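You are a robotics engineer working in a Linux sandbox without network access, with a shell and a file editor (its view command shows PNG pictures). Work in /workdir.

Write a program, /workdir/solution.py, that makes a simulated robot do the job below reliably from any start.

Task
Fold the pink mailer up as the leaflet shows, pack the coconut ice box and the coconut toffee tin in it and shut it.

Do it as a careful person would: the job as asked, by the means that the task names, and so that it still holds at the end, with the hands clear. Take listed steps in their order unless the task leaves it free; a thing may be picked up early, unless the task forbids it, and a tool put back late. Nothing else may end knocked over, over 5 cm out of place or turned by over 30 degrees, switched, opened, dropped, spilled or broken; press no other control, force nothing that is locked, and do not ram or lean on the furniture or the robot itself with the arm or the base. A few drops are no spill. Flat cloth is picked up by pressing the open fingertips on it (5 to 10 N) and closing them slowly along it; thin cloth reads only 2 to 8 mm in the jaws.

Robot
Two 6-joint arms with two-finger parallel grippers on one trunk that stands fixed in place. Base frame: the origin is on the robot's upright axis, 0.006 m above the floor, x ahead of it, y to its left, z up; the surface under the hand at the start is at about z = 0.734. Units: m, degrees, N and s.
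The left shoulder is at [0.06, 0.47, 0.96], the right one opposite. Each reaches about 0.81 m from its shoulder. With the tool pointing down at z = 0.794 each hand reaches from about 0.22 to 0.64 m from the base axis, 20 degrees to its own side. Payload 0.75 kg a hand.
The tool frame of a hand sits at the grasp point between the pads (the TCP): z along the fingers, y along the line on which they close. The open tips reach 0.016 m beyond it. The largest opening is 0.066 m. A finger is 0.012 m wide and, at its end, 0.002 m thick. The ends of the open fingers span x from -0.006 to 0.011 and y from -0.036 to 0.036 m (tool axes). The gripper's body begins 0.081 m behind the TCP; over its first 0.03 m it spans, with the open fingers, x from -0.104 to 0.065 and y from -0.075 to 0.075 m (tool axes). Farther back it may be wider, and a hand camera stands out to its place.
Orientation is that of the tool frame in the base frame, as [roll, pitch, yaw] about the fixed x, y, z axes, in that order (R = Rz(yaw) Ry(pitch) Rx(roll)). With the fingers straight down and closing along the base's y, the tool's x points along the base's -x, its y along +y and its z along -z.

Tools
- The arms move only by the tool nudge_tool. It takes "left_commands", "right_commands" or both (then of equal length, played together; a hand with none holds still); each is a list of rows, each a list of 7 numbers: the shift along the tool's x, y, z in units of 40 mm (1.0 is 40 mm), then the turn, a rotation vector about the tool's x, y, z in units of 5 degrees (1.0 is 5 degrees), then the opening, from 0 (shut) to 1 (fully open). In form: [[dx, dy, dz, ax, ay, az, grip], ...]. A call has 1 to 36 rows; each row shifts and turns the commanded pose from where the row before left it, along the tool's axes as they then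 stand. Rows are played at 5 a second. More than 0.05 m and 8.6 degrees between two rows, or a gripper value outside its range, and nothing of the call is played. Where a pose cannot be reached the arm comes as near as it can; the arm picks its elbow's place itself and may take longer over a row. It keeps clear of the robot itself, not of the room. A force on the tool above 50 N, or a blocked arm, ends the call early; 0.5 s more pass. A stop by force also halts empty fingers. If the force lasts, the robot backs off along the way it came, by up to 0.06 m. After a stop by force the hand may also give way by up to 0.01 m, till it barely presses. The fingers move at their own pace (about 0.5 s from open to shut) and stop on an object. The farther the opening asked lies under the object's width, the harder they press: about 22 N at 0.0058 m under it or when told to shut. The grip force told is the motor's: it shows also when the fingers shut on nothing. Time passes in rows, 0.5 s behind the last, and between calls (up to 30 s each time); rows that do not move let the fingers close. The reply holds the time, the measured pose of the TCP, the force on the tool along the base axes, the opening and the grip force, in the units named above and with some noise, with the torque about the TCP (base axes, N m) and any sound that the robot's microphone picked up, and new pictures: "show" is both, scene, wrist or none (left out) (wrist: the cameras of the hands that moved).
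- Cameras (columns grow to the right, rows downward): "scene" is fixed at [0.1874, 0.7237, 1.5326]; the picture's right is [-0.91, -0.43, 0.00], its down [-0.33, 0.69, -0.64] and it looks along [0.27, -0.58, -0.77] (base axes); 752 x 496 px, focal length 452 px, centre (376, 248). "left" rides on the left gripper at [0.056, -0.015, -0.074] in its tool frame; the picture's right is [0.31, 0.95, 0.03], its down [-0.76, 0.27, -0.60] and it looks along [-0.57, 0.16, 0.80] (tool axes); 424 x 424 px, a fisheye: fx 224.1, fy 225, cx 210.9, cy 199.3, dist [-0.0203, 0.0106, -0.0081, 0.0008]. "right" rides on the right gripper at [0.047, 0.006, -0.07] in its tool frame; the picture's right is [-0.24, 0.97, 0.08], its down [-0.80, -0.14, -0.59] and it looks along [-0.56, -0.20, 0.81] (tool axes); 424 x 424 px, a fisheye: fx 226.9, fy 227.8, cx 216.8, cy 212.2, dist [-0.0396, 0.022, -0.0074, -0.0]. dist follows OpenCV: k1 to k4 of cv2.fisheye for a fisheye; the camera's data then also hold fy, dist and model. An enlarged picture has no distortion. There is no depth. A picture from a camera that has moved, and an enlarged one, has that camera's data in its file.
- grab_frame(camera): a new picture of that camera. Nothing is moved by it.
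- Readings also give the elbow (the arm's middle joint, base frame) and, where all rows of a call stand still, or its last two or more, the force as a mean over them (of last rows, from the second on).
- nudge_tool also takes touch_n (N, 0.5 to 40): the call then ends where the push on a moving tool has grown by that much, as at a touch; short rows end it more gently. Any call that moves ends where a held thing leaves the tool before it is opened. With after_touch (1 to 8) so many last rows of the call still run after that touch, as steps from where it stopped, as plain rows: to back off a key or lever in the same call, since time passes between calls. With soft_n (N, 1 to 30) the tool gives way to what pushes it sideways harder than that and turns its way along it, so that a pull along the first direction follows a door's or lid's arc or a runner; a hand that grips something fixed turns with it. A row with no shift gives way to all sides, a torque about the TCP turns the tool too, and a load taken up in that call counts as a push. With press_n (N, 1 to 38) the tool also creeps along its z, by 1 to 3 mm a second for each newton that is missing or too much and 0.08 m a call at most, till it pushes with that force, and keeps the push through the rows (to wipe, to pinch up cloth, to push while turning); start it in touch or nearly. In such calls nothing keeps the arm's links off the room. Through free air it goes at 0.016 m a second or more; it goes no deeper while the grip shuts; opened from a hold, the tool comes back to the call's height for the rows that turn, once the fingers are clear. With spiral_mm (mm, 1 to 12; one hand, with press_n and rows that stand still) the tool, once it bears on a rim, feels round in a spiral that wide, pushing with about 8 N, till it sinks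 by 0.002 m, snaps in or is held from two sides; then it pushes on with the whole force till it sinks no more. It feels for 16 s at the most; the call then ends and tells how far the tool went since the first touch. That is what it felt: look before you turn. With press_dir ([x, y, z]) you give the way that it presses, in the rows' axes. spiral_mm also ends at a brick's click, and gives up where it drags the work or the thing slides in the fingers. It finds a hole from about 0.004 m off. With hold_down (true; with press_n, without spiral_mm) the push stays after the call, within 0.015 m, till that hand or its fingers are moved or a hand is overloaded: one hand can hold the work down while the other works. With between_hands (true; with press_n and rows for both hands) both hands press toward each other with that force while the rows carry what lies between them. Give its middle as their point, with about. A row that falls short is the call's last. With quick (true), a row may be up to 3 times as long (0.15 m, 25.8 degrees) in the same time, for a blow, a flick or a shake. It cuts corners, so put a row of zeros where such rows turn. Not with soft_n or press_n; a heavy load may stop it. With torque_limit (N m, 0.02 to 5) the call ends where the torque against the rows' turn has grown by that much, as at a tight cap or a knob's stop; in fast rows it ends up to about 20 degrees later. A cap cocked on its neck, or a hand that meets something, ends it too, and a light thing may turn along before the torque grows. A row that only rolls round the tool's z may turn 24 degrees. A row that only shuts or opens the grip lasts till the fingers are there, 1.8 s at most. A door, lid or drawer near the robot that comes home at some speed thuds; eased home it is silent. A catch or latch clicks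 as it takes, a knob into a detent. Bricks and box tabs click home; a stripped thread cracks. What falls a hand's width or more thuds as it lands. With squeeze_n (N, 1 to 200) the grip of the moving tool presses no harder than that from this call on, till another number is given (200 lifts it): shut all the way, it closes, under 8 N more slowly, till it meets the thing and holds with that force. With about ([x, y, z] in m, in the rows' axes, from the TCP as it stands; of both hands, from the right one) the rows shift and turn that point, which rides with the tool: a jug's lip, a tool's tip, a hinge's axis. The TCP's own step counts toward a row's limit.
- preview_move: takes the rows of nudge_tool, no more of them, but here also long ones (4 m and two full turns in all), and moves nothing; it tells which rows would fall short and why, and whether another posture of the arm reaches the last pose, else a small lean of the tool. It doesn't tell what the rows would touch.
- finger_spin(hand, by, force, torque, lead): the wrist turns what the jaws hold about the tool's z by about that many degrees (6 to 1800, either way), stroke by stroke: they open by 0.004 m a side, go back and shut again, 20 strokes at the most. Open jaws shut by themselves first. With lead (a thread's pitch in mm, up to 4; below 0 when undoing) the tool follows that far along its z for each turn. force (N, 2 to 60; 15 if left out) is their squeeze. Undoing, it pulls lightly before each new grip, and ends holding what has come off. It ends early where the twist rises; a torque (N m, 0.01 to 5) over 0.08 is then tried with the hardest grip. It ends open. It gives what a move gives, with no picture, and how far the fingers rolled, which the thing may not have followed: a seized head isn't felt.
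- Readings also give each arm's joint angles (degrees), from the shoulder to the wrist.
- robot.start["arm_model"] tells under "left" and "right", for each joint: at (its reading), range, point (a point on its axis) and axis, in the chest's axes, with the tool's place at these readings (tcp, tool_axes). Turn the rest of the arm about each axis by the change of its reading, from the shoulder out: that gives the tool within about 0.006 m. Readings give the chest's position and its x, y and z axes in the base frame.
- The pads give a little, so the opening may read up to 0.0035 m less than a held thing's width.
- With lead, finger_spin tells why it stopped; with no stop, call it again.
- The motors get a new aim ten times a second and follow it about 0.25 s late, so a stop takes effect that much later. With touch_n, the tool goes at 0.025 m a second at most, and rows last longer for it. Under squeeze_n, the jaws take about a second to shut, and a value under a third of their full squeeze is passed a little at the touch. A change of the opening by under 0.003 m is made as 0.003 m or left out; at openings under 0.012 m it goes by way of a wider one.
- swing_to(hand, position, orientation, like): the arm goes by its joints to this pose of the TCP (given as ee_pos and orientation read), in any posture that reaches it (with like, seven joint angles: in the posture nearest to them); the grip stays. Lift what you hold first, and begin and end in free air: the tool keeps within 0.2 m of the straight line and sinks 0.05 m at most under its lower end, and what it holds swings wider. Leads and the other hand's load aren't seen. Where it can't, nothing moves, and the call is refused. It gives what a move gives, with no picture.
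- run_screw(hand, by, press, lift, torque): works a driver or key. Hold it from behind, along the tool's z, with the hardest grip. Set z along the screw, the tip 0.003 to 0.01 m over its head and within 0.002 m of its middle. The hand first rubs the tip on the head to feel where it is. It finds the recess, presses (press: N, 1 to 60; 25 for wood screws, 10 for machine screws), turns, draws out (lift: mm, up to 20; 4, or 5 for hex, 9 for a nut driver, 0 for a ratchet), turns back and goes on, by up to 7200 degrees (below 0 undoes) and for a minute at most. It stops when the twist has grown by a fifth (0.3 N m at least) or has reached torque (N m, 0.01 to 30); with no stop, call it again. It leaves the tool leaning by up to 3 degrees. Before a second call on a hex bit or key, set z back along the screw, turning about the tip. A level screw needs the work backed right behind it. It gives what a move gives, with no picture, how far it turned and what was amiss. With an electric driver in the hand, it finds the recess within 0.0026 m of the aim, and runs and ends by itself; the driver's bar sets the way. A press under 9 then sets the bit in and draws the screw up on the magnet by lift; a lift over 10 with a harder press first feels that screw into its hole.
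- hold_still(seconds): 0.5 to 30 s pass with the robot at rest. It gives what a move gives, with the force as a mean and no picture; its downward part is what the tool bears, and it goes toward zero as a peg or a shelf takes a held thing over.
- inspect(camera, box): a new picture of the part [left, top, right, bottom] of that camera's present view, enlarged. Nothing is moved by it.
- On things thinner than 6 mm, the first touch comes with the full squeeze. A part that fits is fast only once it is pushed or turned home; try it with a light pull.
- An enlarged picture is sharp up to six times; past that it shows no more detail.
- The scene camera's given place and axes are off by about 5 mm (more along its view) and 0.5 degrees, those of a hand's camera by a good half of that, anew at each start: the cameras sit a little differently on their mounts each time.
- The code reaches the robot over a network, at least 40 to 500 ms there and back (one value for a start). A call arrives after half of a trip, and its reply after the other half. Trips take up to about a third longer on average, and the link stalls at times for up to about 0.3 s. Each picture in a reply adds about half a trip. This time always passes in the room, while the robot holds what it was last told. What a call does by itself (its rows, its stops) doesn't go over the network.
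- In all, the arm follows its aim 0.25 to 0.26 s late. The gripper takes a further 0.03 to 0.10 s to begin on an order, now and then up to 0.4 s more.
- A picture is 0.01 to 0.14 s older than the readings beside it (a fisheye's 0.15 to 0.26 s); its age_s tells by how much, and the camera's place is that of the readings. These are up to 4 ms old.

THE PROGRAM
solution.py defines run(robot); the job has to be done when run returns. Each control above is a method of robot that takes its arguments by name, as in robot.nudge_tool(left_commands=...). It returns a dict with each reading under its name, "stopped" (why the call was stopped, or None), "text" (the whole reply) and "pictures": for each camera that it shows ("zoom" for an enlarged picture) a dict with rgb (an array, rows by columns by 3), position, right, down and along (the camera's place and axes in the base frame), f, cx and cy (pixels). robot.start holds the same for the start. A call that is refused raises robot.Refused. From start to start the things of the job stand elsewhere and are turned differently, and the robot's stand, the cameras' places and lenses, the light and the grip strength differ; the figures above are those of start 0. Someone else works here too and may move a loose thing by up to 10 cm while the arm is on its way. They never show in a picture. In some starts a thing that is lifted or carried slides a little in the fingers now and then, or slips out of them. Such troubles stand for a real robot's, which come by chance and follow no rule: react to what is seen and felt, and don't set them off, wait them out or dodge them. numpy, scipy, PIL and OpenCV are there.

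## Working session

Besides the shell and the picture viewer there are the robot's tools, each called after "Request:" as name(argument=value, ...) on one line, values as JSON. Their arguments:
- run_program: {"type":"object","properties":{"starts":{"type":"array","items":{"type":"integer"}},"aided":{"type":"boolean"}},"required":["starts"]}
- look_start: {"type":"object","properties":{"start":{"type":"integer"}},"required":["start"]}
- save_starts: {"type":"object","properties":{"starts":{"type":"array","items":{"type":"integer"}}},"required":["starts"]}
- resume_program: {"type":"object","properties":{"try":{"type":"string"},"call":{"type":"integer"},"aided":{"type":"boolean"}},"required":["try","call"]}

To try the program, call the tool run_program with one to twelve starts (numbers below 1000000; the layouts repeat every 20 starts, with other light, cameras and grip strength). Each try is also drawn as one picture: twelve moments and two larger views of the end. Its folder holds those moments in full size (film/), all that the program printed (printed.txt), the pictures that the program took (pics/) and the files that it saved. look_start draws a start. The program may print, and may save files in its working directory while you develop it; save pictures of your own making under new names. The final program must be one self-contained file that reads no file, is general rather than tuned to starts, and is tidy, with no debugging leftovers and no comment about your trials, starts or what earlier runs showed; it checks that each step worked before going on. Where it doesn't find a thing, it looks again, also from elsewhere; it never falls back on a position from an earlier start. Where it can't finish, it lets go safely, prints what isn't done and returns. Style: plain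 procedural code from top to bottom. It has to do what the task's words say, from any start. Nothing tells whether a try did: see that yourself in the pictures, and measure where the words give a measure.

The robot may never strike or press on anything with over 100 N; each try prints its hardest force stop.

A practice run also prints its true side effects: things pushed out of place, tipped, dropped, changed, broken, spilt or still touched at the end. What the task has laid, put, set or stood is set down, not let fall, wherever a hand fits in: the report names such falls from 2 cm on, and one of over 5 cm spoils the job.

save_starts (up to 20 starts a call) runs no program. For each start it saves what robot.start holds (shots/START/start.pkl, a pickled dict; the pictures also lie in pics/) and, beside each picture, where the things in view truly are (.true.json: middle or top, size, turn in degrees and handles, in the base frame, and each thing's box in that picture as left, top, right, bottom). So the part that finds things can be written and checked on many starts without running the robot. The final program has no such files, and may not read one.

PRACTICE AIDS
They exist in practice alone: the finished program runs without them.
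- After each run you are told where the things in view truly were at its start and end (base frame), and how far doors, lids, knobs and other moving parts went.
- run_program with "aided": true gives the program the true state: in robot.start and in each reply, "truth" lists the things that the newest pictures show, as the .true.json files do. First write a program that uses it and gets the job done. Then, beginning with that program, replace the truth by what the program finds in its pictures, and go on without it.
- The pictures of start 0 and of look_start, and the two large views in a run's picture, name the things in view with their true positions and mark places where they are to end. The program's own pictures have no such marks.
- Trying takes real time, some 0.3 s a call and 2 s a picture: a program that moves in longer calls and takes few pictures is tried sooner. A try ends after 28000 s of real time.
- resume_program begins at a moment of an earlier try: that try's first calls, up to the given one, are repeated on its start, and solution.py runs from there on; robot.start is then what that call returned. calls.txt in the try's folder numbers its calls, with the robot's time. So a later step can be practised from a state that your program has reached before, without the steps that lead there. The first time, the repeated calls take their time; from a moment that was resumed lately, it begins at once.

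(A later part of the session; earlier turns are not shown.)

View /workdir/my/m0.png

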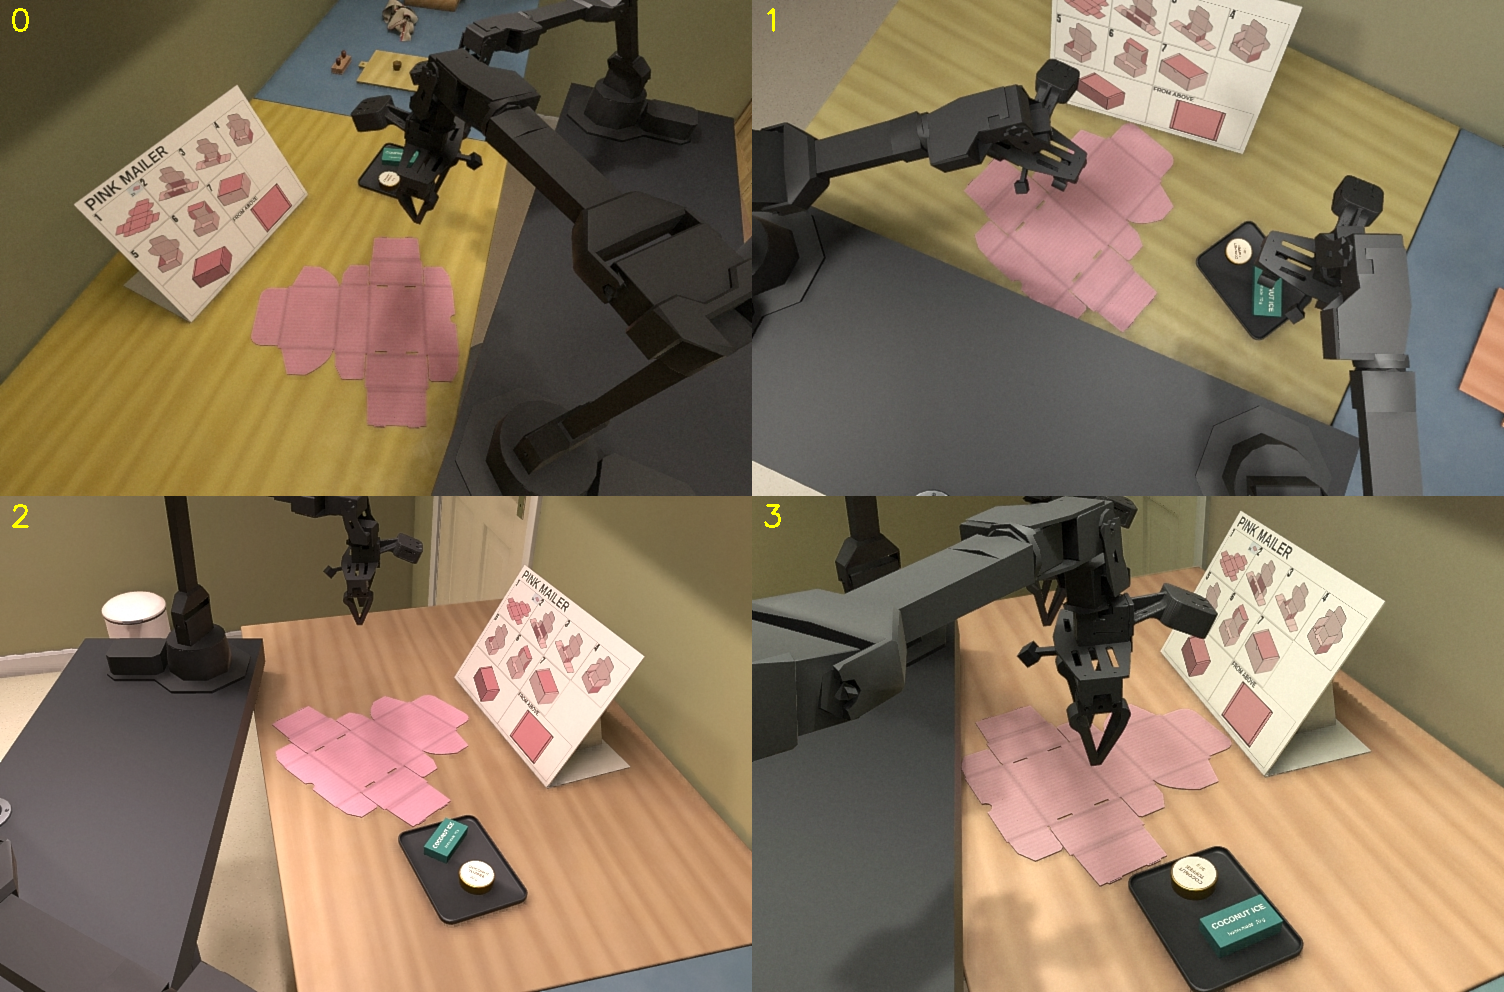

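View /workdir/my/m4.png

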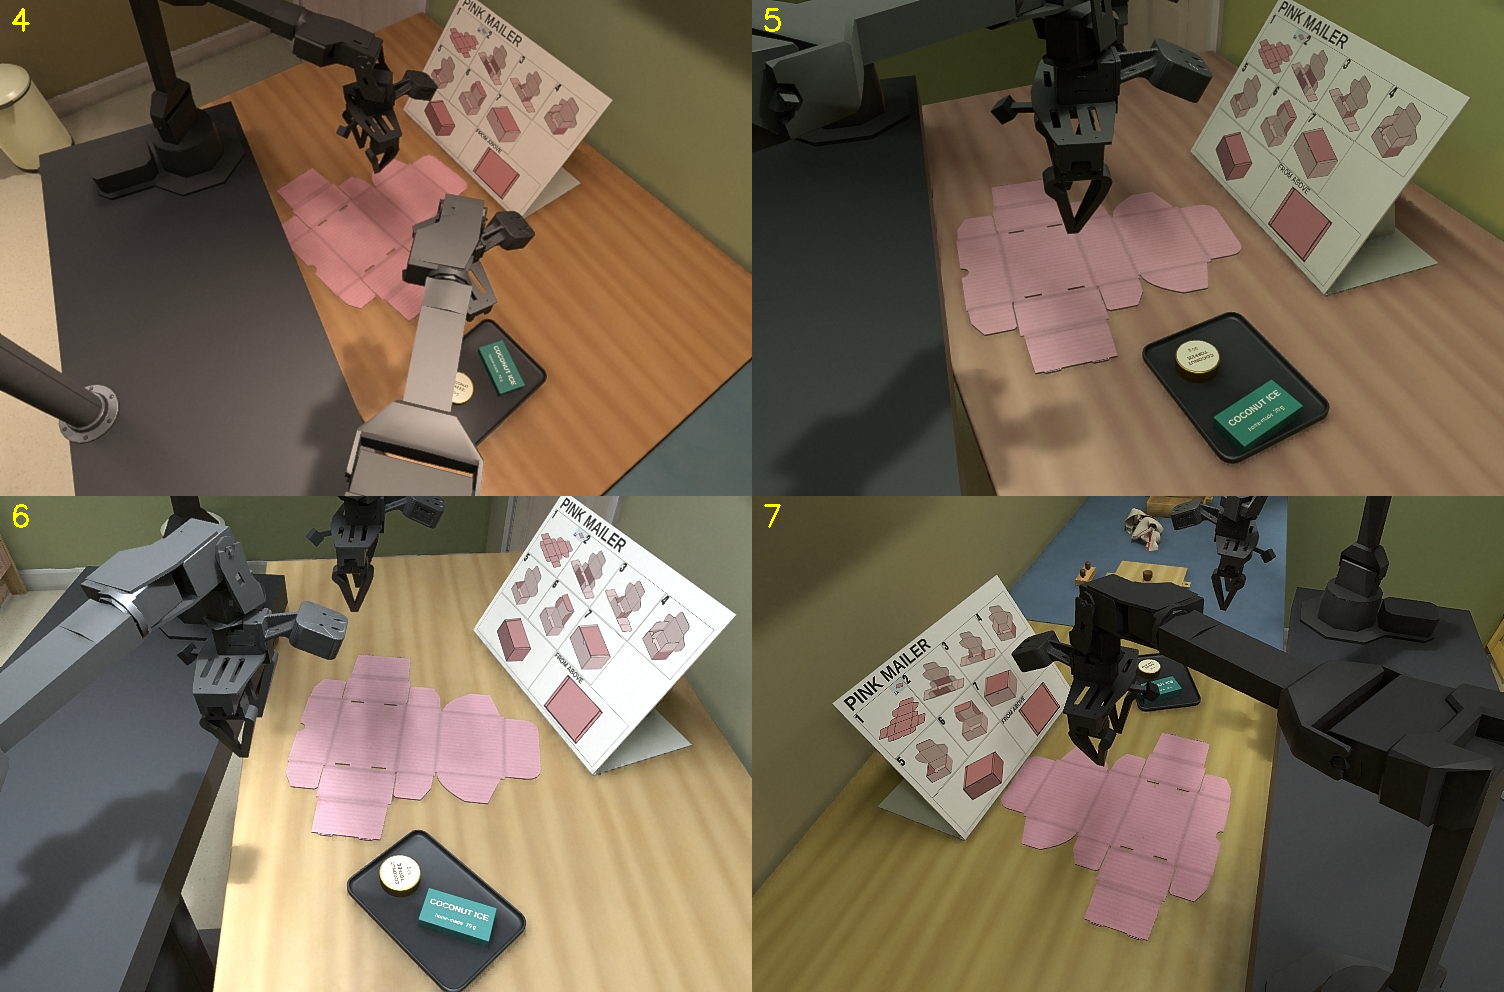

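View /workdir/my/m8.png

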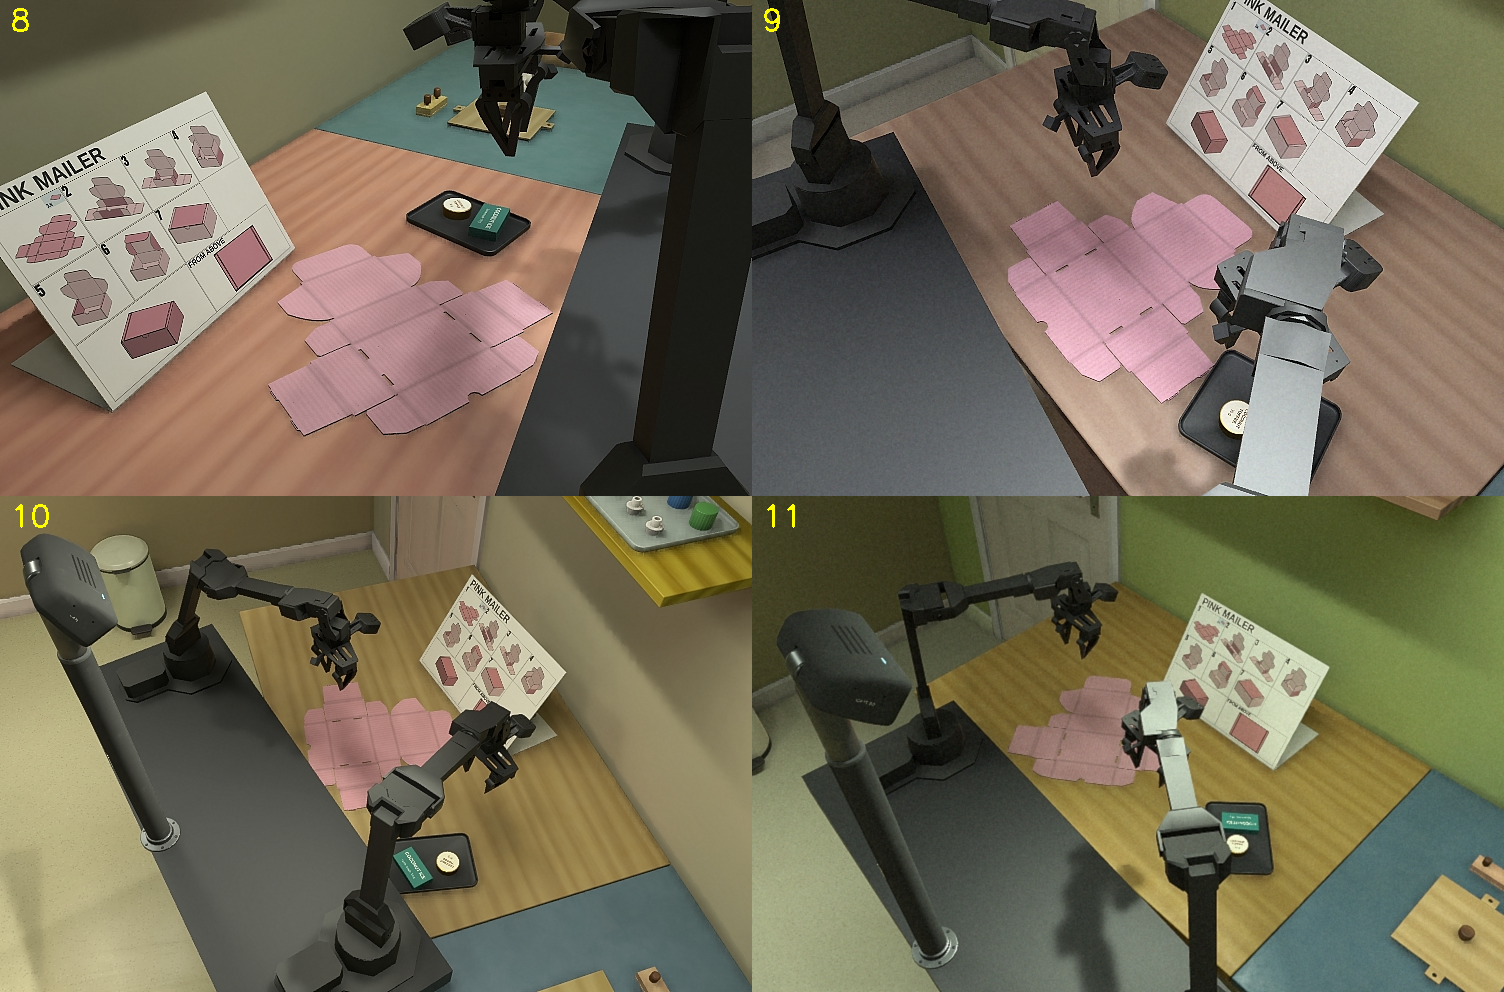

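View /workdir/my/m12.png

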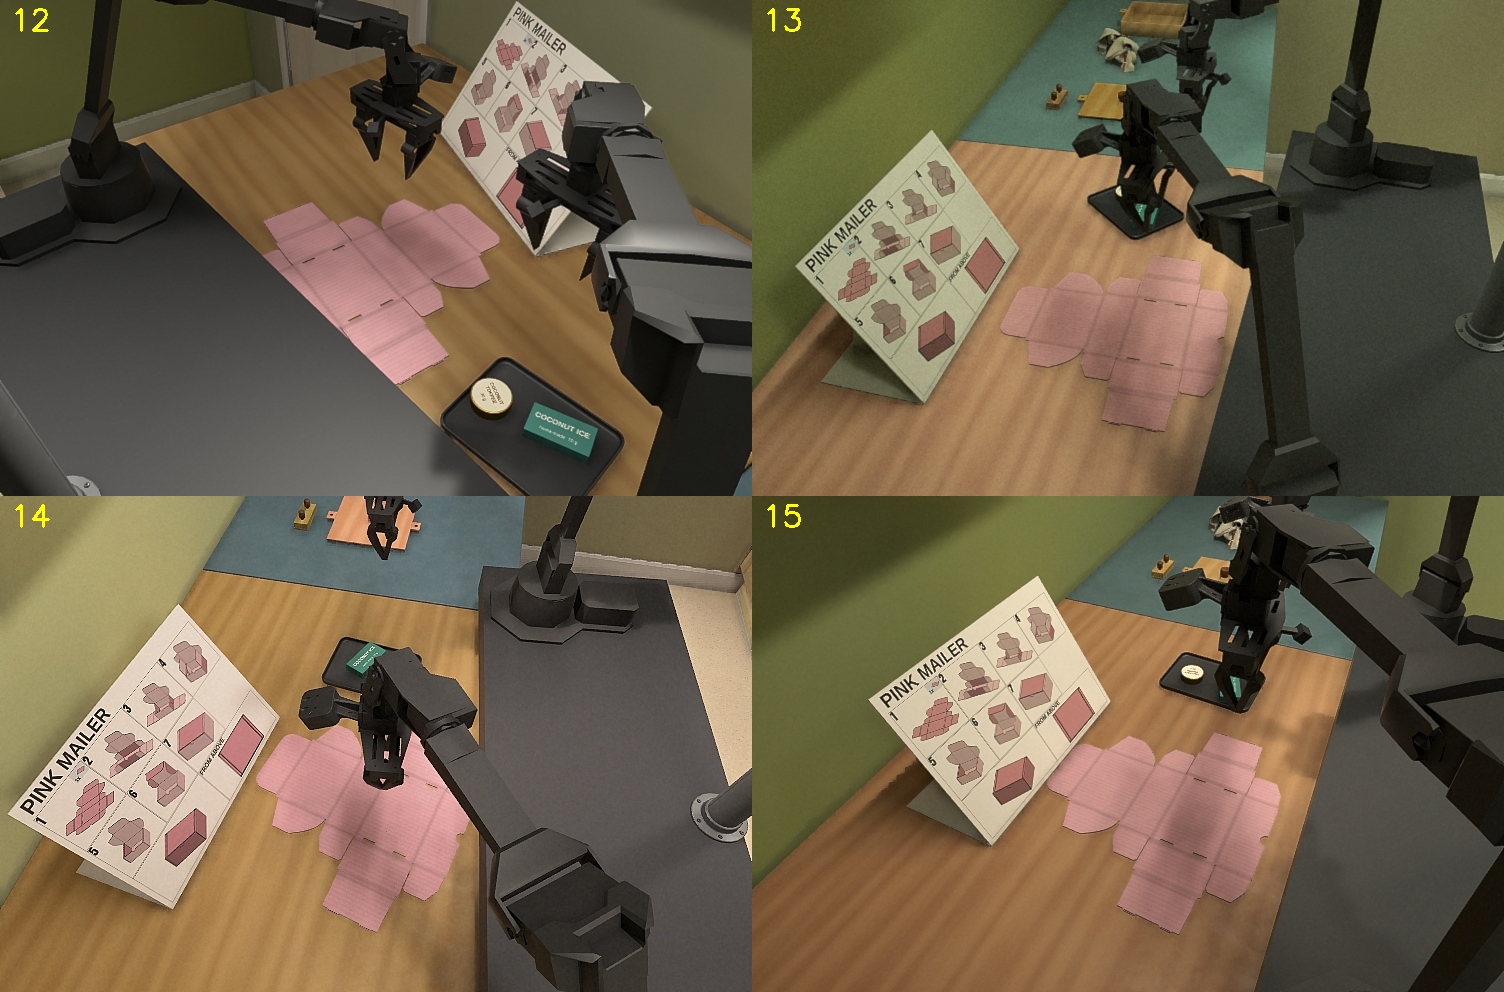

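View /workdir/my/m16.png

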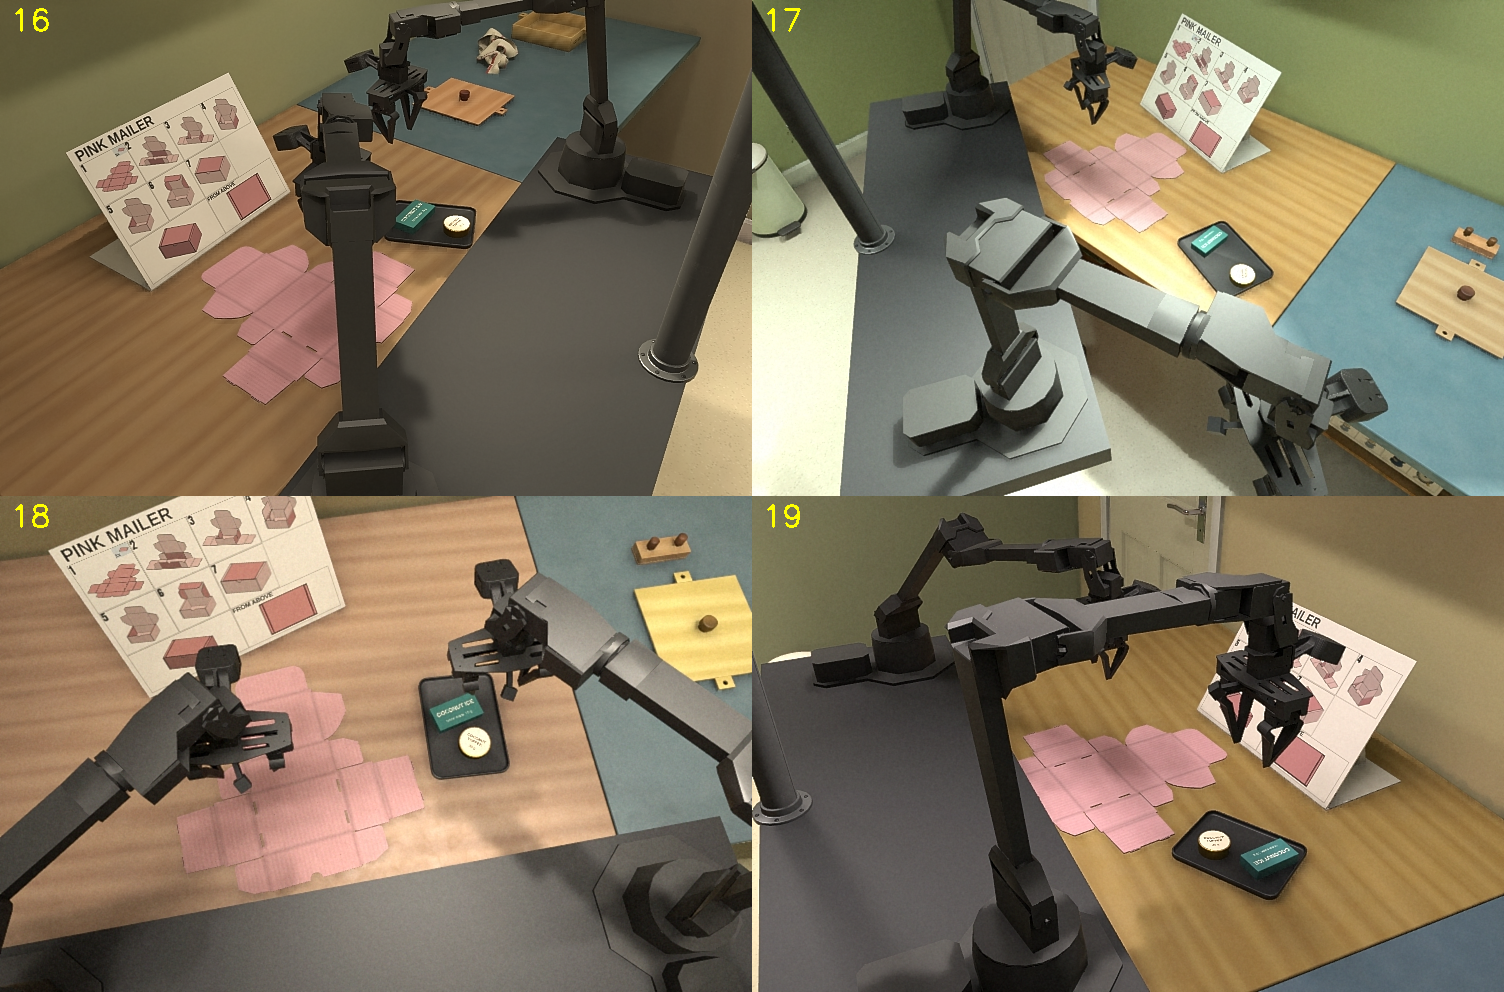

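```bash
cd /workdir && cat > solution.py <<'E'
import numpy as np, cv2, json
def run(robot):
    s=robot.start
    print([a for a in dir(robot) if not a.startswith('_')])
    for t in s.get('truth',[]) if isinstance(s.get('truth'),list) else s['truth']['things']: print(t)
    boxes=[[480,0,740,200],[500,30,640,130],[580,60,740,180],[490,70,630,190],[270,150,560,350],[270,160,420,260],[270,250,420,350],[410,185,560,320],[300,0,460,120],[170,90,360,270]]
    for i,b in enumerate(boxes):
        r=robot.inspect(camera='scene',box=b)
        if i==0: print({k:v for k,v in r.items() if k not in('pictures','truth')}); print({k:(v if k!='rgb' else v.shape) for k,v in r['pictures']['zoom'].items()})
        cv2.imwrite(f'z{i}.png',r['pictures']['zoom']['rgb'][:,:,::-1])
E
```

```text
(no output)
```

Request:
run_program(starts=[6], aided=true)

```text
start 6: the program ran to its end; ended at 5 s after 10 calls; force stops 0; side effects: none; picture: runs/002_start6/film.png
truly, at the start (base frame, m): pink mailer middle [0.385, 0.248, 0.748], turned -92.0 degrees; coconut ice box middle [0.538, -0.087, 0.761], turned -14.0 degrees; pink mailer inside top [0.389, 0.248, 0.75], turned -92.0 degrees; coconut toffee tin middle [0.46, -0.033, 0.76], turned 105.0 degrees; pink mailer front wall middle [0.297, 0.252, 0.748], turned to 0.0 degrees (shut 90.0, open 0.0); pink mailer back wall middle [0.473, 0.245, 0.748], turned to -0.0 degrees (shut 90.0, open 0.0); pink mailer left outer wall middle [0.389, 0.363, 0.748], turned to -0.0 degrees (shut 90.0, open 0.0); pink mailer left front ear middle [0.302, 0.357, 0.748], turned to -0.0 degrees (shut 90.0, open 0.0); pink mailer right outer wall middle [0.38, 0.133, 0.748], turned to -0.0 degrees (shut 90.0, open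 0.0); pink mailer right inner wall middle [0.377, 0.064, 0.748], turned to 0.0 degrees (shut 90.0, open 0.0); pink mailer left back ear middle [0.476, 0.35, 0.748], turned to 0.0 degrees (shut 90.0, open 0.0); pink mailer left wall top middle [0.391, 0.398, 0.748], turned to 0.0 degrees (shut 90.0, open 0.0); pink mailer right front ear middle [0.294, 0.147, 0.748], turned to -0.0 degrees (shut 90.0, open 0.0); pink mailer right back ear middle [0.467, 0.14, 0.748], turned to 0.0 degrees (shut 90.0, open 0.0); pink mailer right wall top middle [0.379, 0.099, 0.748], turned to 0.0 degrees (shut 90.0, open 0.0); pink mailer left inner wall middle [0.392, 0.432, 0.748], turned to 0.0 degrees (shut 90.0, open 0.0)
truly, at the end (base frame, m): pink mailer middle [0.385, 0.248, 0.748], turned -92.0 degrees; coconut ice box middle [0.538, -0.087, 0.761], turned -14.0 degrees; pink mailer inside top [0.389, 0.248, 0.75], turned -92.0 degrees; coconut toffee tin middle [0.46, -0.033, 0.76], turned 105.0 degrees; pink mailer front wall middle [0.297, 0.252, 0.748], turned to 0.0 degrees (shut 90.0, open 0.0); pink mailer back wall middle [0.473, 0.245, 0.748], turned to -0.0 degrees (shut 90.0, open 0.0); pink mailer left outer wall middle [0.389, 0.363, 0.748], turned to -0.0 degrees (shut 90.0, open 0.0); pink mailer left front ear middle [0.302, 0.357, 0.748], turned to -0.0 degrees (shut 90.0, open 0.0); pink mailer right outer wall middle [0.38, 0.133, 0.748], turned to -0.0 degrees (shut 90.0, open 0.0); pink mailer right inner wall middle [0.377, 0.064, 0.748], turned to 0.0 degrees (shut 90.0, open 0.0); pink mailer left back ear middle [0.476, 0.35, 0.748], turned to 0.0 degrees (shut 90.0, open 0.0); pink mailer left wall top middle [0.391, 0.398, 0.748], turned to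 0.0 degrees (shut 90.0, open 0.0); pink mailer right front ear middle [0.294, 0.147, 0.748], turned to -0.0 degrees (shut 90.0, open 0.0); pink mailer right back ear middle [0.467, 0.14, 0.748], turned to 0.0 degrees (shut 90.0, open 0.0); pink mailer right wall top middle [0.379, 0.099, 0.748], turned to 0.0 degrees (shut 90.0, open 0.0); pink mailer left inner wall middle [0.392, 0.432, 0.748], turned to 0.0 degrees (shut 90.0, open 0.0)
truly, parts that move: pink mailer front wall turns from 90 (shut) to 0 (open) degrees: 0 at the start, 0 to 0 on the way, 0 at the end; pink mailer back wall turns from 90 (shut) to 0 (open) degrees: -0 at the start, -0 to -0 on the way, -0 at the end; pink mailer left outer wall turns from 90 (shut) to 0 (open) degrees: -0 at the start, -0 to -0 on the way, -0 at the end; pink mailer left front ear turns from 90 (shut) to 0 (open) degrees: -0 at the start, -0 to -0 on the way, -0 at the end; pink mailer right outer wall turns from 90 (shut) to 0 (open) degrees: -0 at the start, -0 to -0 on the way, -0 at the end; pink mailer right inner wall turns from 90 (shut) to 0 (open) degrees: 0 at the start, 0 to 0 on the way, 0 at the end; pink mailer left back ear turns from 90 (shut) to 0 (open) degrees: 0 at the start, 0 to 0 on the way, 0 at the end; pink mailer left wall top turns from 90 (shut) to 0 (open) degrees: 0 at the start, 0 to 0 on the way, 0 at the end
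ut_open': [90.0, 0.0]}
{'name': 'pink mailer left outer wall', 'centre': [0.389, 0.363, 0.748], 'moves': 'turns', 'axis': [1.0, -0.04, 0.0], 'pivot': [0.388, 0.332, 0.748], 'now': -0.0, 'shut_open': [90.0, 0.0]}
{'name': 'pink mailer left front ear', 'centre': [0.302, 0.357, 0.748], 'handles': [[0.307, 0.376, 0.748]], 'moves': 'turns', 'axis': [1.0, -0.04, 0.0], 'pivot': [0.299, 0.332, 0.748], 'now': -0.0, 'shut_open': [90.0, 0.0]}
{'name': 'pink mailer right outer wall', 'centre': [0.38, 0.133, 0.748], 'moves': 'turns', 'axis': [-1.0, 0.04, 0.0], 'pivot': [0.381, 0.165, 0.748], 'now': -0.0, 'shut_open': [90.0, 0.0]}
{'name': 'pink mailer right inner wall', 'centre': [0.377, 0.064, 0.748], 'handles': [[0.376, 0.041, 0.748]], 'moves': 'turns', 'axis': [-1.0, 0.04, 0.0], 'pivot': [0.378, 0.095, 0.748], 'now': 0.0, 'shut_open': [90.0, 0.0]}
{'name': 'pink mailer left back ear', 'centre': [0.476, 0.35, 0.748], 'handles': [[0.472, 0.369, 0.748]], 'moves': 'turns', 'axis': [1.0, -0.04, 0.0], 'pivot': [0.477, 0.325, 0.748], 'now': 0.0, 'shut_open': [90.0, 0.0]}
{'name': 'pink mailer left wall top', 'centre': [0.391, 0.398, 0.748], 'moves': 'turns', 'axis': [1.0, -0.04, 0.0], 'pivot': [0.391, 0.394, 0.748], 'now': 0.0, 'shut_open': [90.0, 0.0]}
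{'name': 'pink mailer right front ear', 'centre': [0.294, 0.147, 0.748], 'handles': [[0.297, 0.127, 0.748]], 'moves': 'turns', 'axis': [-1.0, 0.04, 0.0], 'pivot': [0.293, 0.172, 0.748], 'now': -0.0, 'shut_open': [90.0, 0.0]}
{'name': 'pink mailer right back ear', 'centre': [0.467, 0.14, 0.748], 'handles': [[0.462, 0.121, 0.748]], 'moves': 'turns', 'axis': [-1.0, 0.04, 0.0], 'pivot': [0.47, 0.165, 0.748], 'now': 0.0, 'shut_open': [90.0, 0.0]}
{'name': 'pink mailer right wall top', 'centre': [0.379, 0.099, 0.748], 'moves': 'turns', 'axis': [-1.0, 0.04, 0.0], 'pivot': [0.379, 0.102, 0.748], 'now': 0.0, 'shut_open': [90.0, 0.0]}
{'name': 'pink mailer left inner wall', 'centre': [0.392, 0.432, 0.748], 'handles': [[0.393, 0.456, 0.748]], 'moves': 'turns', 'axis': [1.0, -0.04, 0.0], 'pivot': [0.391, 0.401, 0.748], 'now': 0.0, 'shut_open': [90.0, 0.0]}
{'stopped': None, 'text': '2.48 times; it has an f, cx and cy of its own', '2.48 times; it has an f, cx and cy of its own': ''}
{'position': array([ 0.48  , -0.4883,  1.4795]), 'right': array([0.9954, 0.0959, 0.    ]), 'down': array([ 0.0681, -0.7074, -0.7035]), 'along': array([-0.0674,  0.7003, -0.7106]), 'f': 1521.9, 'cx': -180.5, 'cy': 615.0, 'age_s': 0.106, 'rgb': (496, 752, 3)}
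```

```bash
cd /workdir && ls -R runs/002_start6 | head -60; head -5 runs/002_start6/printed.txt; cd runs/002_start6; python3 -c "
import cv2,numpy as np
z=[cv2.imread(f'z{i}.png') for i in range(10)]
cv2.imwrite('../../my/a.png',np.vstack([np.hstack(z[0:2]),np.hstack(z[2:4])]))
cv2.imwrite('../../my/b.png',np.vstack([np.hstack(z[4:6]),np.hstack(z[6:8])]))
cv2.imwrite('../../my/c.png',np.hstack(z[8:10]))
"
```

```text
runs/002_start6:
calls.txt
film
film.png
pics
printed.txt
solution.py
z0.png
z1.png
z2.png
z3.png
z4.png
z5.png
z6.png
z7.png
z8.png
z9.png

runs/002_start6/film:
00_0s.png
01_0s.png
02_0s.png
03_0s.png
04_0s.png
05_0s.png
06_5s.png
07_5s.png
08_5s.png
09_5s.png
10_5s.png
11_5s.png

runs/002_start6/pics:
000_left.json
000_left.png
000_right.json
000_right.png
000_scene.json
000_scene.png
001_zoom.json
001_zoom.png
002_zoom.json
002_zoom.png
003_zoom.json
003_zoom.png
004_zoom.json
004_zoom.png
005_zoom.json
005_zoom.png
006_zoom.json
006_zoom.png
007_zoom.json
007_zoom.png
008_zoom.json
008_zoom.png
009_zoom.json
009_zoom.png
010_zoom.json
010_zoom.png
['Refused', 'start']
{'name': 'pink mailer', 'centre': [0.385, 0.248, 0.748], 'size': [0.166, 0.113, 0.003], 'yaw': -92.0, 'tilt': 0, 'foot_top_z': [0.747, 0.75]}
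{'name': 'coconut ice box', 'centre': [0.538, -0.087, 0.761], 'size': [0.09, 0.048, 0.019], 'yaw': -14.0, 'tilt': 0, 'foot_top_z': [0.751, 0.77]}
{'name': 'pink mailer inside', 'top': [0.389, 0.248, 0.75], 'size': [0.122, 0.086], 'yaw': -92.0}
{'name': 'coconut toffee tin', 'centre': [0.46, -0.033, 0.76], 'size': [0.057, 0.057, 0.019], 'yaw': 105.0, 'tilt': 0, 'foot_top_z': [0.751, 0.77]}
```

View /workdir/my/a.png

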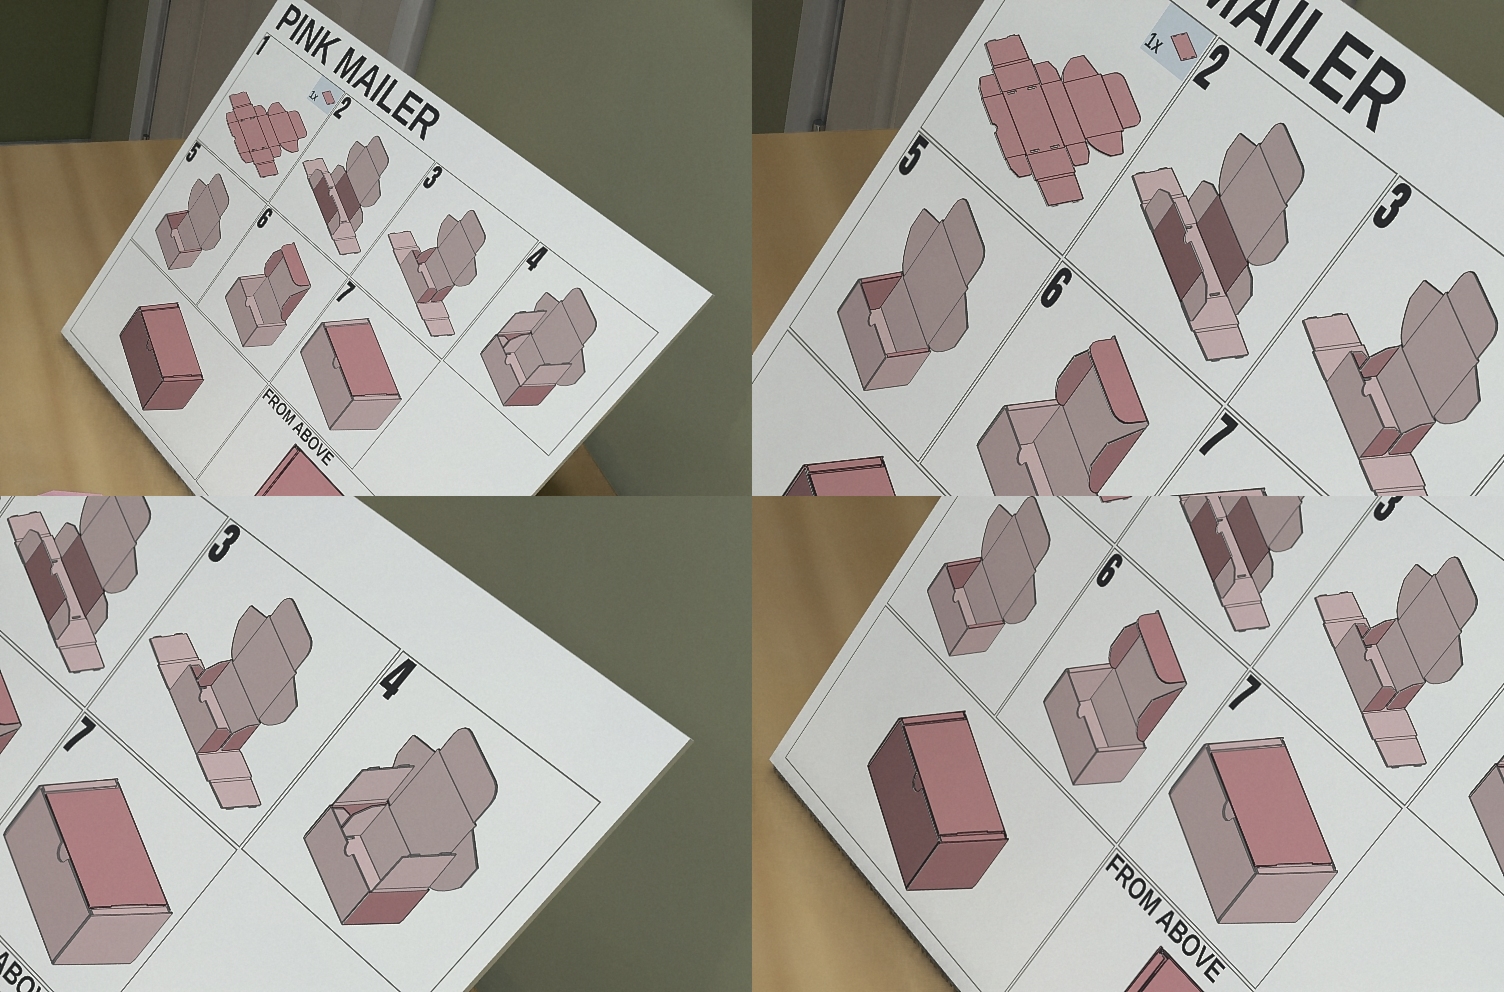

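View /workdir/my/b.png

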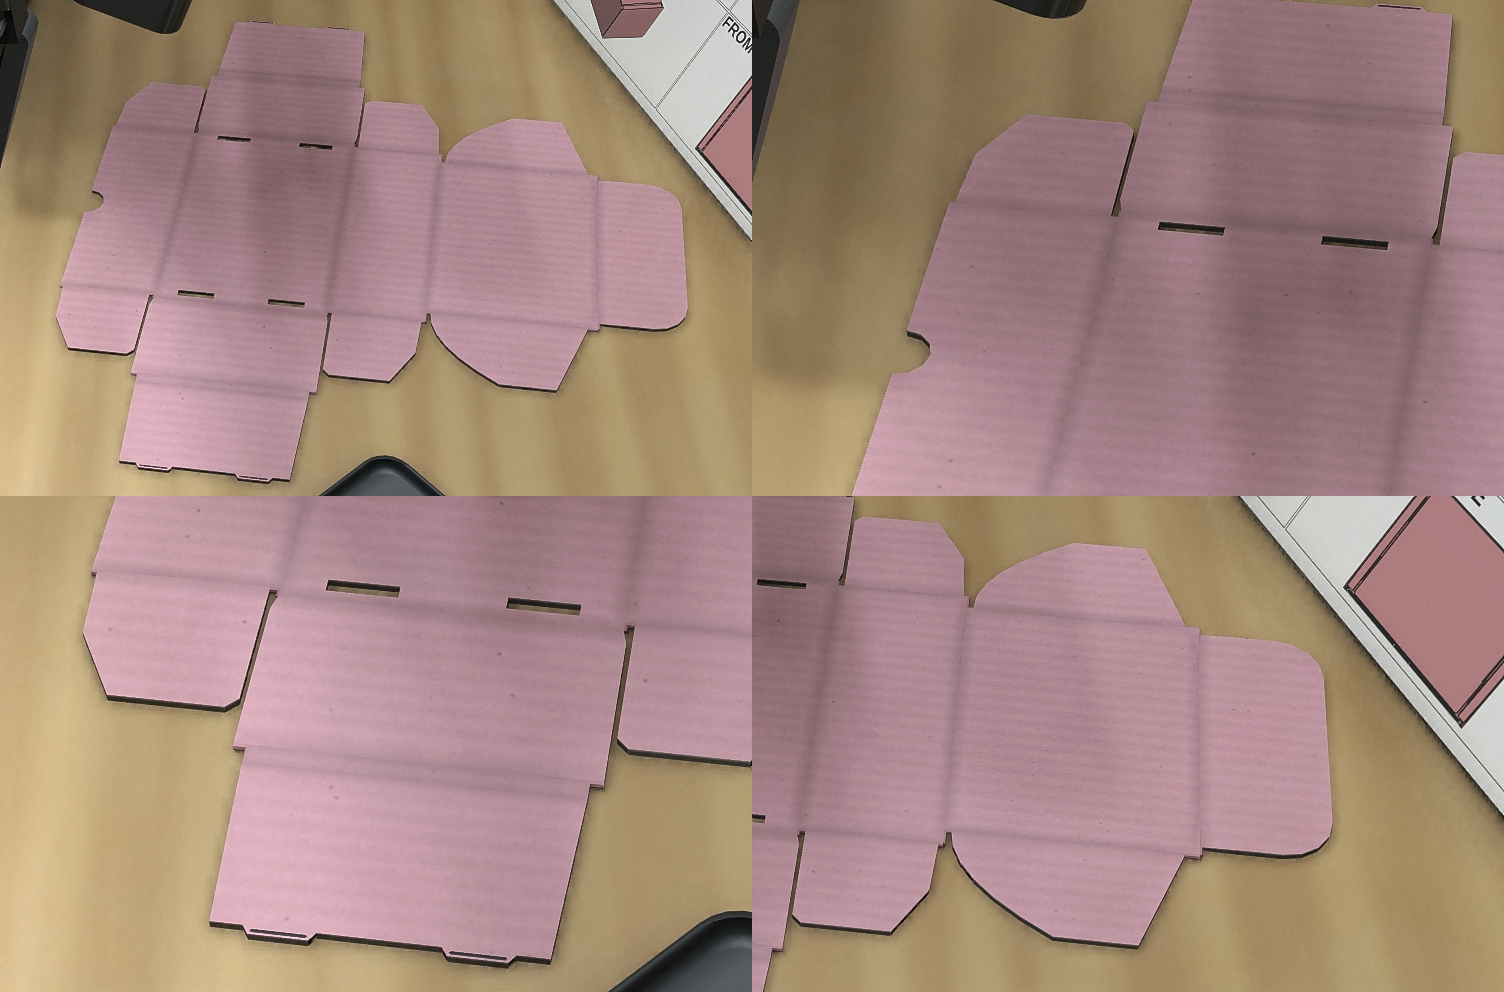

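View /workdir/my/c.png

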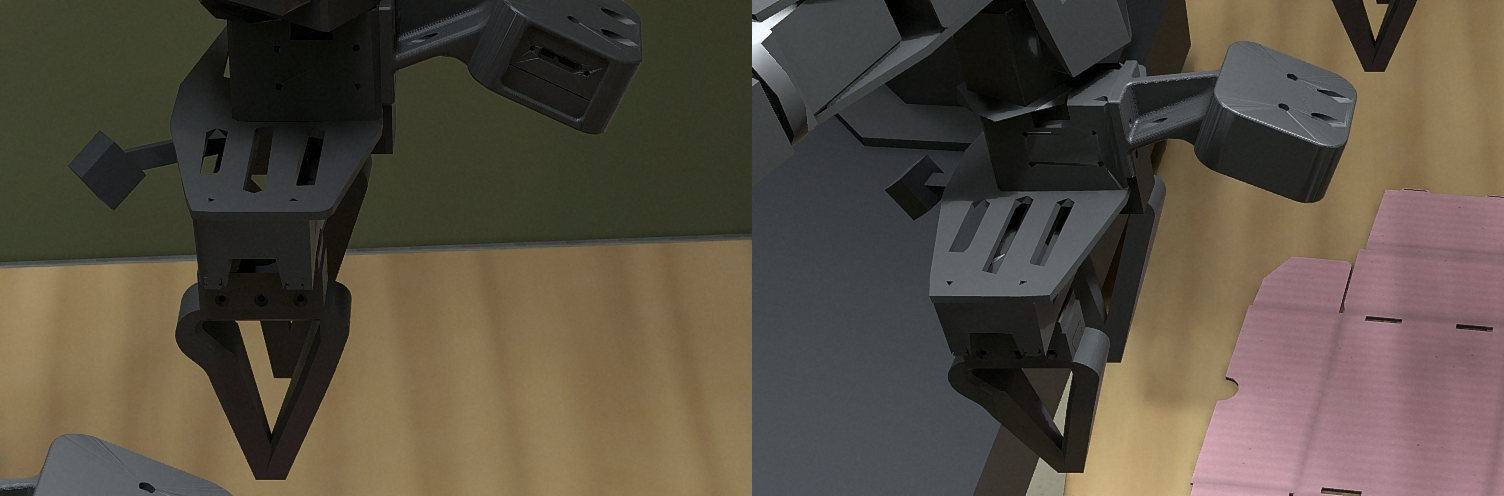

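```bash
cd /workdir && pip list 2>/dev/null | head -40; which gcc g++ clang; cat > solution.py <<'E'
import numpy as np, cv2, json, pickle, time
from scipy.spatial.transform import Rotation as Rot
LOG=open('log.txt','w')
def log(*a): print(*a,file=LOG,flush=True)
def pose(r,h): return np.array(r[h+'_ee_pos']), Rot.from_euler('xyz',r[h+'_orientation'],degrees=True).as_matrix()
def rows(p0,R0,p1,R1,g,n):
    out=[];w=Rot.from_matrix(R0.T@R1).as_rotvec()/n;R=R0
    for i in range(n):
        out.append([*(R.T@(p1-p0)/n/0.04),*(np.degrees(w)/5),g]);R=R@Rot.from_rotvec(w).as_matrix()
    return [[float(x) for x in r] for r in out]
DOWN=np.diag([-1.,1,-1])
def run(robot):
    s=robot.start; rec=[]
    def show(tag,r):
        log(tag,r['clock'],r['stopped'],*[(r[h+'_ee_pos'],r[h+'_orientation'],r[h+'_contact_force']) for h in('left','right')])
    show('start',s)
    pl,Rl=pose(s,'left');pr,Rr=pose(s,'right')
    t=time.time()
    r=robot.nudge_tool(left_commands=rows(pl,Rl,np.array([.3,.42,1.0]),DOWN,1,12),right_commands=rows(pr,Rr,np.array([.3,-.42,1.0]),DOWN,1,12));show('away',r)
    log(r['text'],time.time()-t)
    for i in range(3):
        r=robot.nudge_tool(left_commands=[[0,0,0,0,0,0,1]]*3);show('zero',r)
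    r=robot.grab_frame(camera='scene');rec.append(r)
    for b in [[150,150,450,410],[170,280,330,400],[290,240,440,390],[190,160,370,290]]:
        rec.append(robot.inspect(camera='scene',box=b))
    p=np.array([.3,.42,1.0]);R=DOWN
    for q,e,g in [([.32,.1,.95],[0,0,0],1),([.32,.1,.85],[0,0,0],1),([.32,.1,.78],[0,0,0],1),([.32,.1,.78],[0,0,0],0),([.32,.1,.78],[-40,0,0],0),([.32,.1,.78],[0,0,-60],0),([.32,.1,.78],[0,-40,-60],0),([.32,.1,.85],[0,-80,-90],0),([.32,.1,.85],[0,-80,-90],1),([.32,.1,.85],[-80,0,0],1),([.32,.1,.85],[-80,0,0],0)]:
        R1=Rot.from_euler('xyz',e,degrees=True).as_matrix()@DOWN;q=np.array(q)
        t=time.time()
        r=robot.nudge_tool(left_commands=rows(p,R,q,R1,g,16)+[[0,0,0,0,0,0,g]]*2,show='both');show(f'{q} {e}',r);log(r['left_joint angles'],r['left_gripper_width'],time.time()-t);rec.append(r)
        p,R=q,R1
        if abs(e[0])==80 or abs(e[1])==80: rec.append(robot.inspect(camera='scene',box=[130,240,310,380]))
    pickle.dump(rec,open('rec.pkl','wb'))
    log(robot.preview_move(left_commands=[[0,0,10,0,0,0,1]]))
E
```

```text
which: no gcc in (/usr/local/sbin:/usr/local/bin:/usr/sbin:/usr/bin:/sbin:/bin)
which: no g++ in (/usr/local/sbin:/usr/local/bin:/usr/sbin:/usr/bin:/sbin:/bin)
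which: no clang in (/usr/local/sbin:/usr/local/bin:/usr/sbin:/usr/bin:/sbin:/bin)
```

Request:
run_program(starts=[18], aided=true)

```text
start 18: the program ran to its end; ended at 60 s after 25 calls; force stops 0; side effects: none; picture: runs/003_start18/film.png
truly, at the start (base frame, m): pink mailer middle [0.323, 0.063, 0.733], turned -85.0 degrees; coconut ice box middle [0.456, -0.249, 0.745], turned -77.0 degrees; pink mailer inside top [0.327, 0.063, 0.734], turned -85.0 degrees; coconut toffee tin middle [0.392, -0.268, 0.745], turned -129.0 degrees; black sweets tray middle [0.434, -0.258, 0.737], turned -94.0 degrees; pink mailer back wall middle [0.411, 0.071, 0.733], turned to -0.0 degrees (shut 90.0, open 0.0); pink mailer left outer wall middle [0.312, 0.177, 0.733], turned to -0.0 degrees (shut 90.0, open 0.0); pink mailer left back ear middle [0.399, 0.175, 0.733], turned to 0.0 degrees (shut 90.0, open 0.0); pink mailer front wall middle [0.236, 0.054, 0.733], turned to 0.0 degrees (shut 90.0, open 0.0); pink mailer left wall top middle [0.309, 0.212, 0.733], turned to 0.0 degrees (shut 90.0, open 0.0); pink mailer left front ear middle [0.227, 0.159, 0.733], turned to -0.0 degrees (shut 90.0, open 0.0); pink mailer left inner wall middle [0.306, 0.246, 0.733], turned to 0.0 degrees (shut 90.0, open 0.0); pink mailer right inner wall middle [0.34, -0.121, 0.733], turned to 0.0 degrees (shut 90.0, open 0.0); pink mailer right outer wall middle [0.334, -0.052, 0.733], turned to -0.0 degrees (shut 90.0, open 0.0); pink mailer right back ear middle [0.419, -0.034, 0.733], turned to 0.0 degrees (shut 90.0, open 0.0); pink mailer lid middle [0.497, 0.079, 0.733], turned to -0.0 degrees (shut 90.0, open 0.0)
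truly, at the end (base frame, m): pink mailer middle [0.323, 0.063, 0.733], turned -85.0 degrees; coconut ice box middle [0.456, -0.249, 0.745], turned -77.0 degrees; pink mailer inside top [0.327, 0.063, 0.734], turned -85.0 degrees; coconut toffee tin middle [0.392, -0.268, 0.745], turned -129.0 degrees; pink mailer back wall middle [0.411, 0.071, 0.733], turned to -0.0 degrees (shut 90.0, open 0.0); pink mailer left outer wall middle [0.312, 0.177, 0.733], turned to -0.0 degrees (shut 90.0, open 0.0); pink mailer left back ear middle [0.399, 0.175, 0.733], turned to 0.0 degrees (shut 90.0, open 0.0); pink mailer front wall middle [0.236, 0.054, 0.733], turned to 0.0 degrees (shut 90.0, open 0.0); pink mailer left wall top middle [0.309, 0.212, 0.733], turned to 0.0 degrees (shut 90.0, open 0.0); pink mailer left front ear middle [0.227, 0.159, 0.733], turned to -0.0 degrees (shut 90.0, open 0.0); pink mailer left inner wall middle [0.306, 0.246, 0.733], turned to 0.0 degrees (shut 90.0, open 0.0); pink mailer right outer wall middle [0.334, -0.052, 0.733], turned to -0.0 degrees (shut 90.0, open 0.0); pink mailer right back ear middle [0.419, -0.034, 0.733], turned to 0.0 degrees (shut 90.0, open 0.0); pink mailer lid middle [0.497, 0.079, 0.733], turned to -0.0 degrees (shut 90.0, open 0.0); pink mailer left lid wing middle [0.488, 0.174, 0.733], turned to 0.0 degrees (shut 90.0, open 0.0); pink mailer right front ear middle [0.247, -0.05, 0.733], turned to -0.0 degrees (shut 90.0, open 0.0)
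truly, parts that move: pink mailer back wall turns from 90 (shut) to 0 (open) degrees: -0 at the start, -0 to -0 on the way, -0 at the end; pink mailer left outer wall turns from 90 (shut) to 0 (open) degrees: -0 at the start, -0 to -0 on the way, -0 at the end; pink mailer left back ear turns from 90 (shut) to 0 (open) degrees: 0 at the start, 0 to 0 on the way, 0 at the end; pink mailer front wall turns from 90 (shut) to 0 (open) degrees: 0 at the start, 0 to 0 on the way, 0 at the end; pink mailer left wall top turns from 90 (shut) to 0 (open) degrees: 0 at the start, 0 to 0 on the way, 0 at the end; pink mailer left front ear turns from 90 (shut) to 0 (open) degrees: -0 at the start, -0 to -0 on the way, -0 at the end; pink mailer left inner wall turns from 90 (shut) to 0 (open) degrees: 0 at the start, 0 to 0 on the way, 0 at the end; pink mailer right inner wall turns from 90 (shut) to 0 (open) degrees: 0 at the start, 0 to 0 on the way, 0 at the end
```

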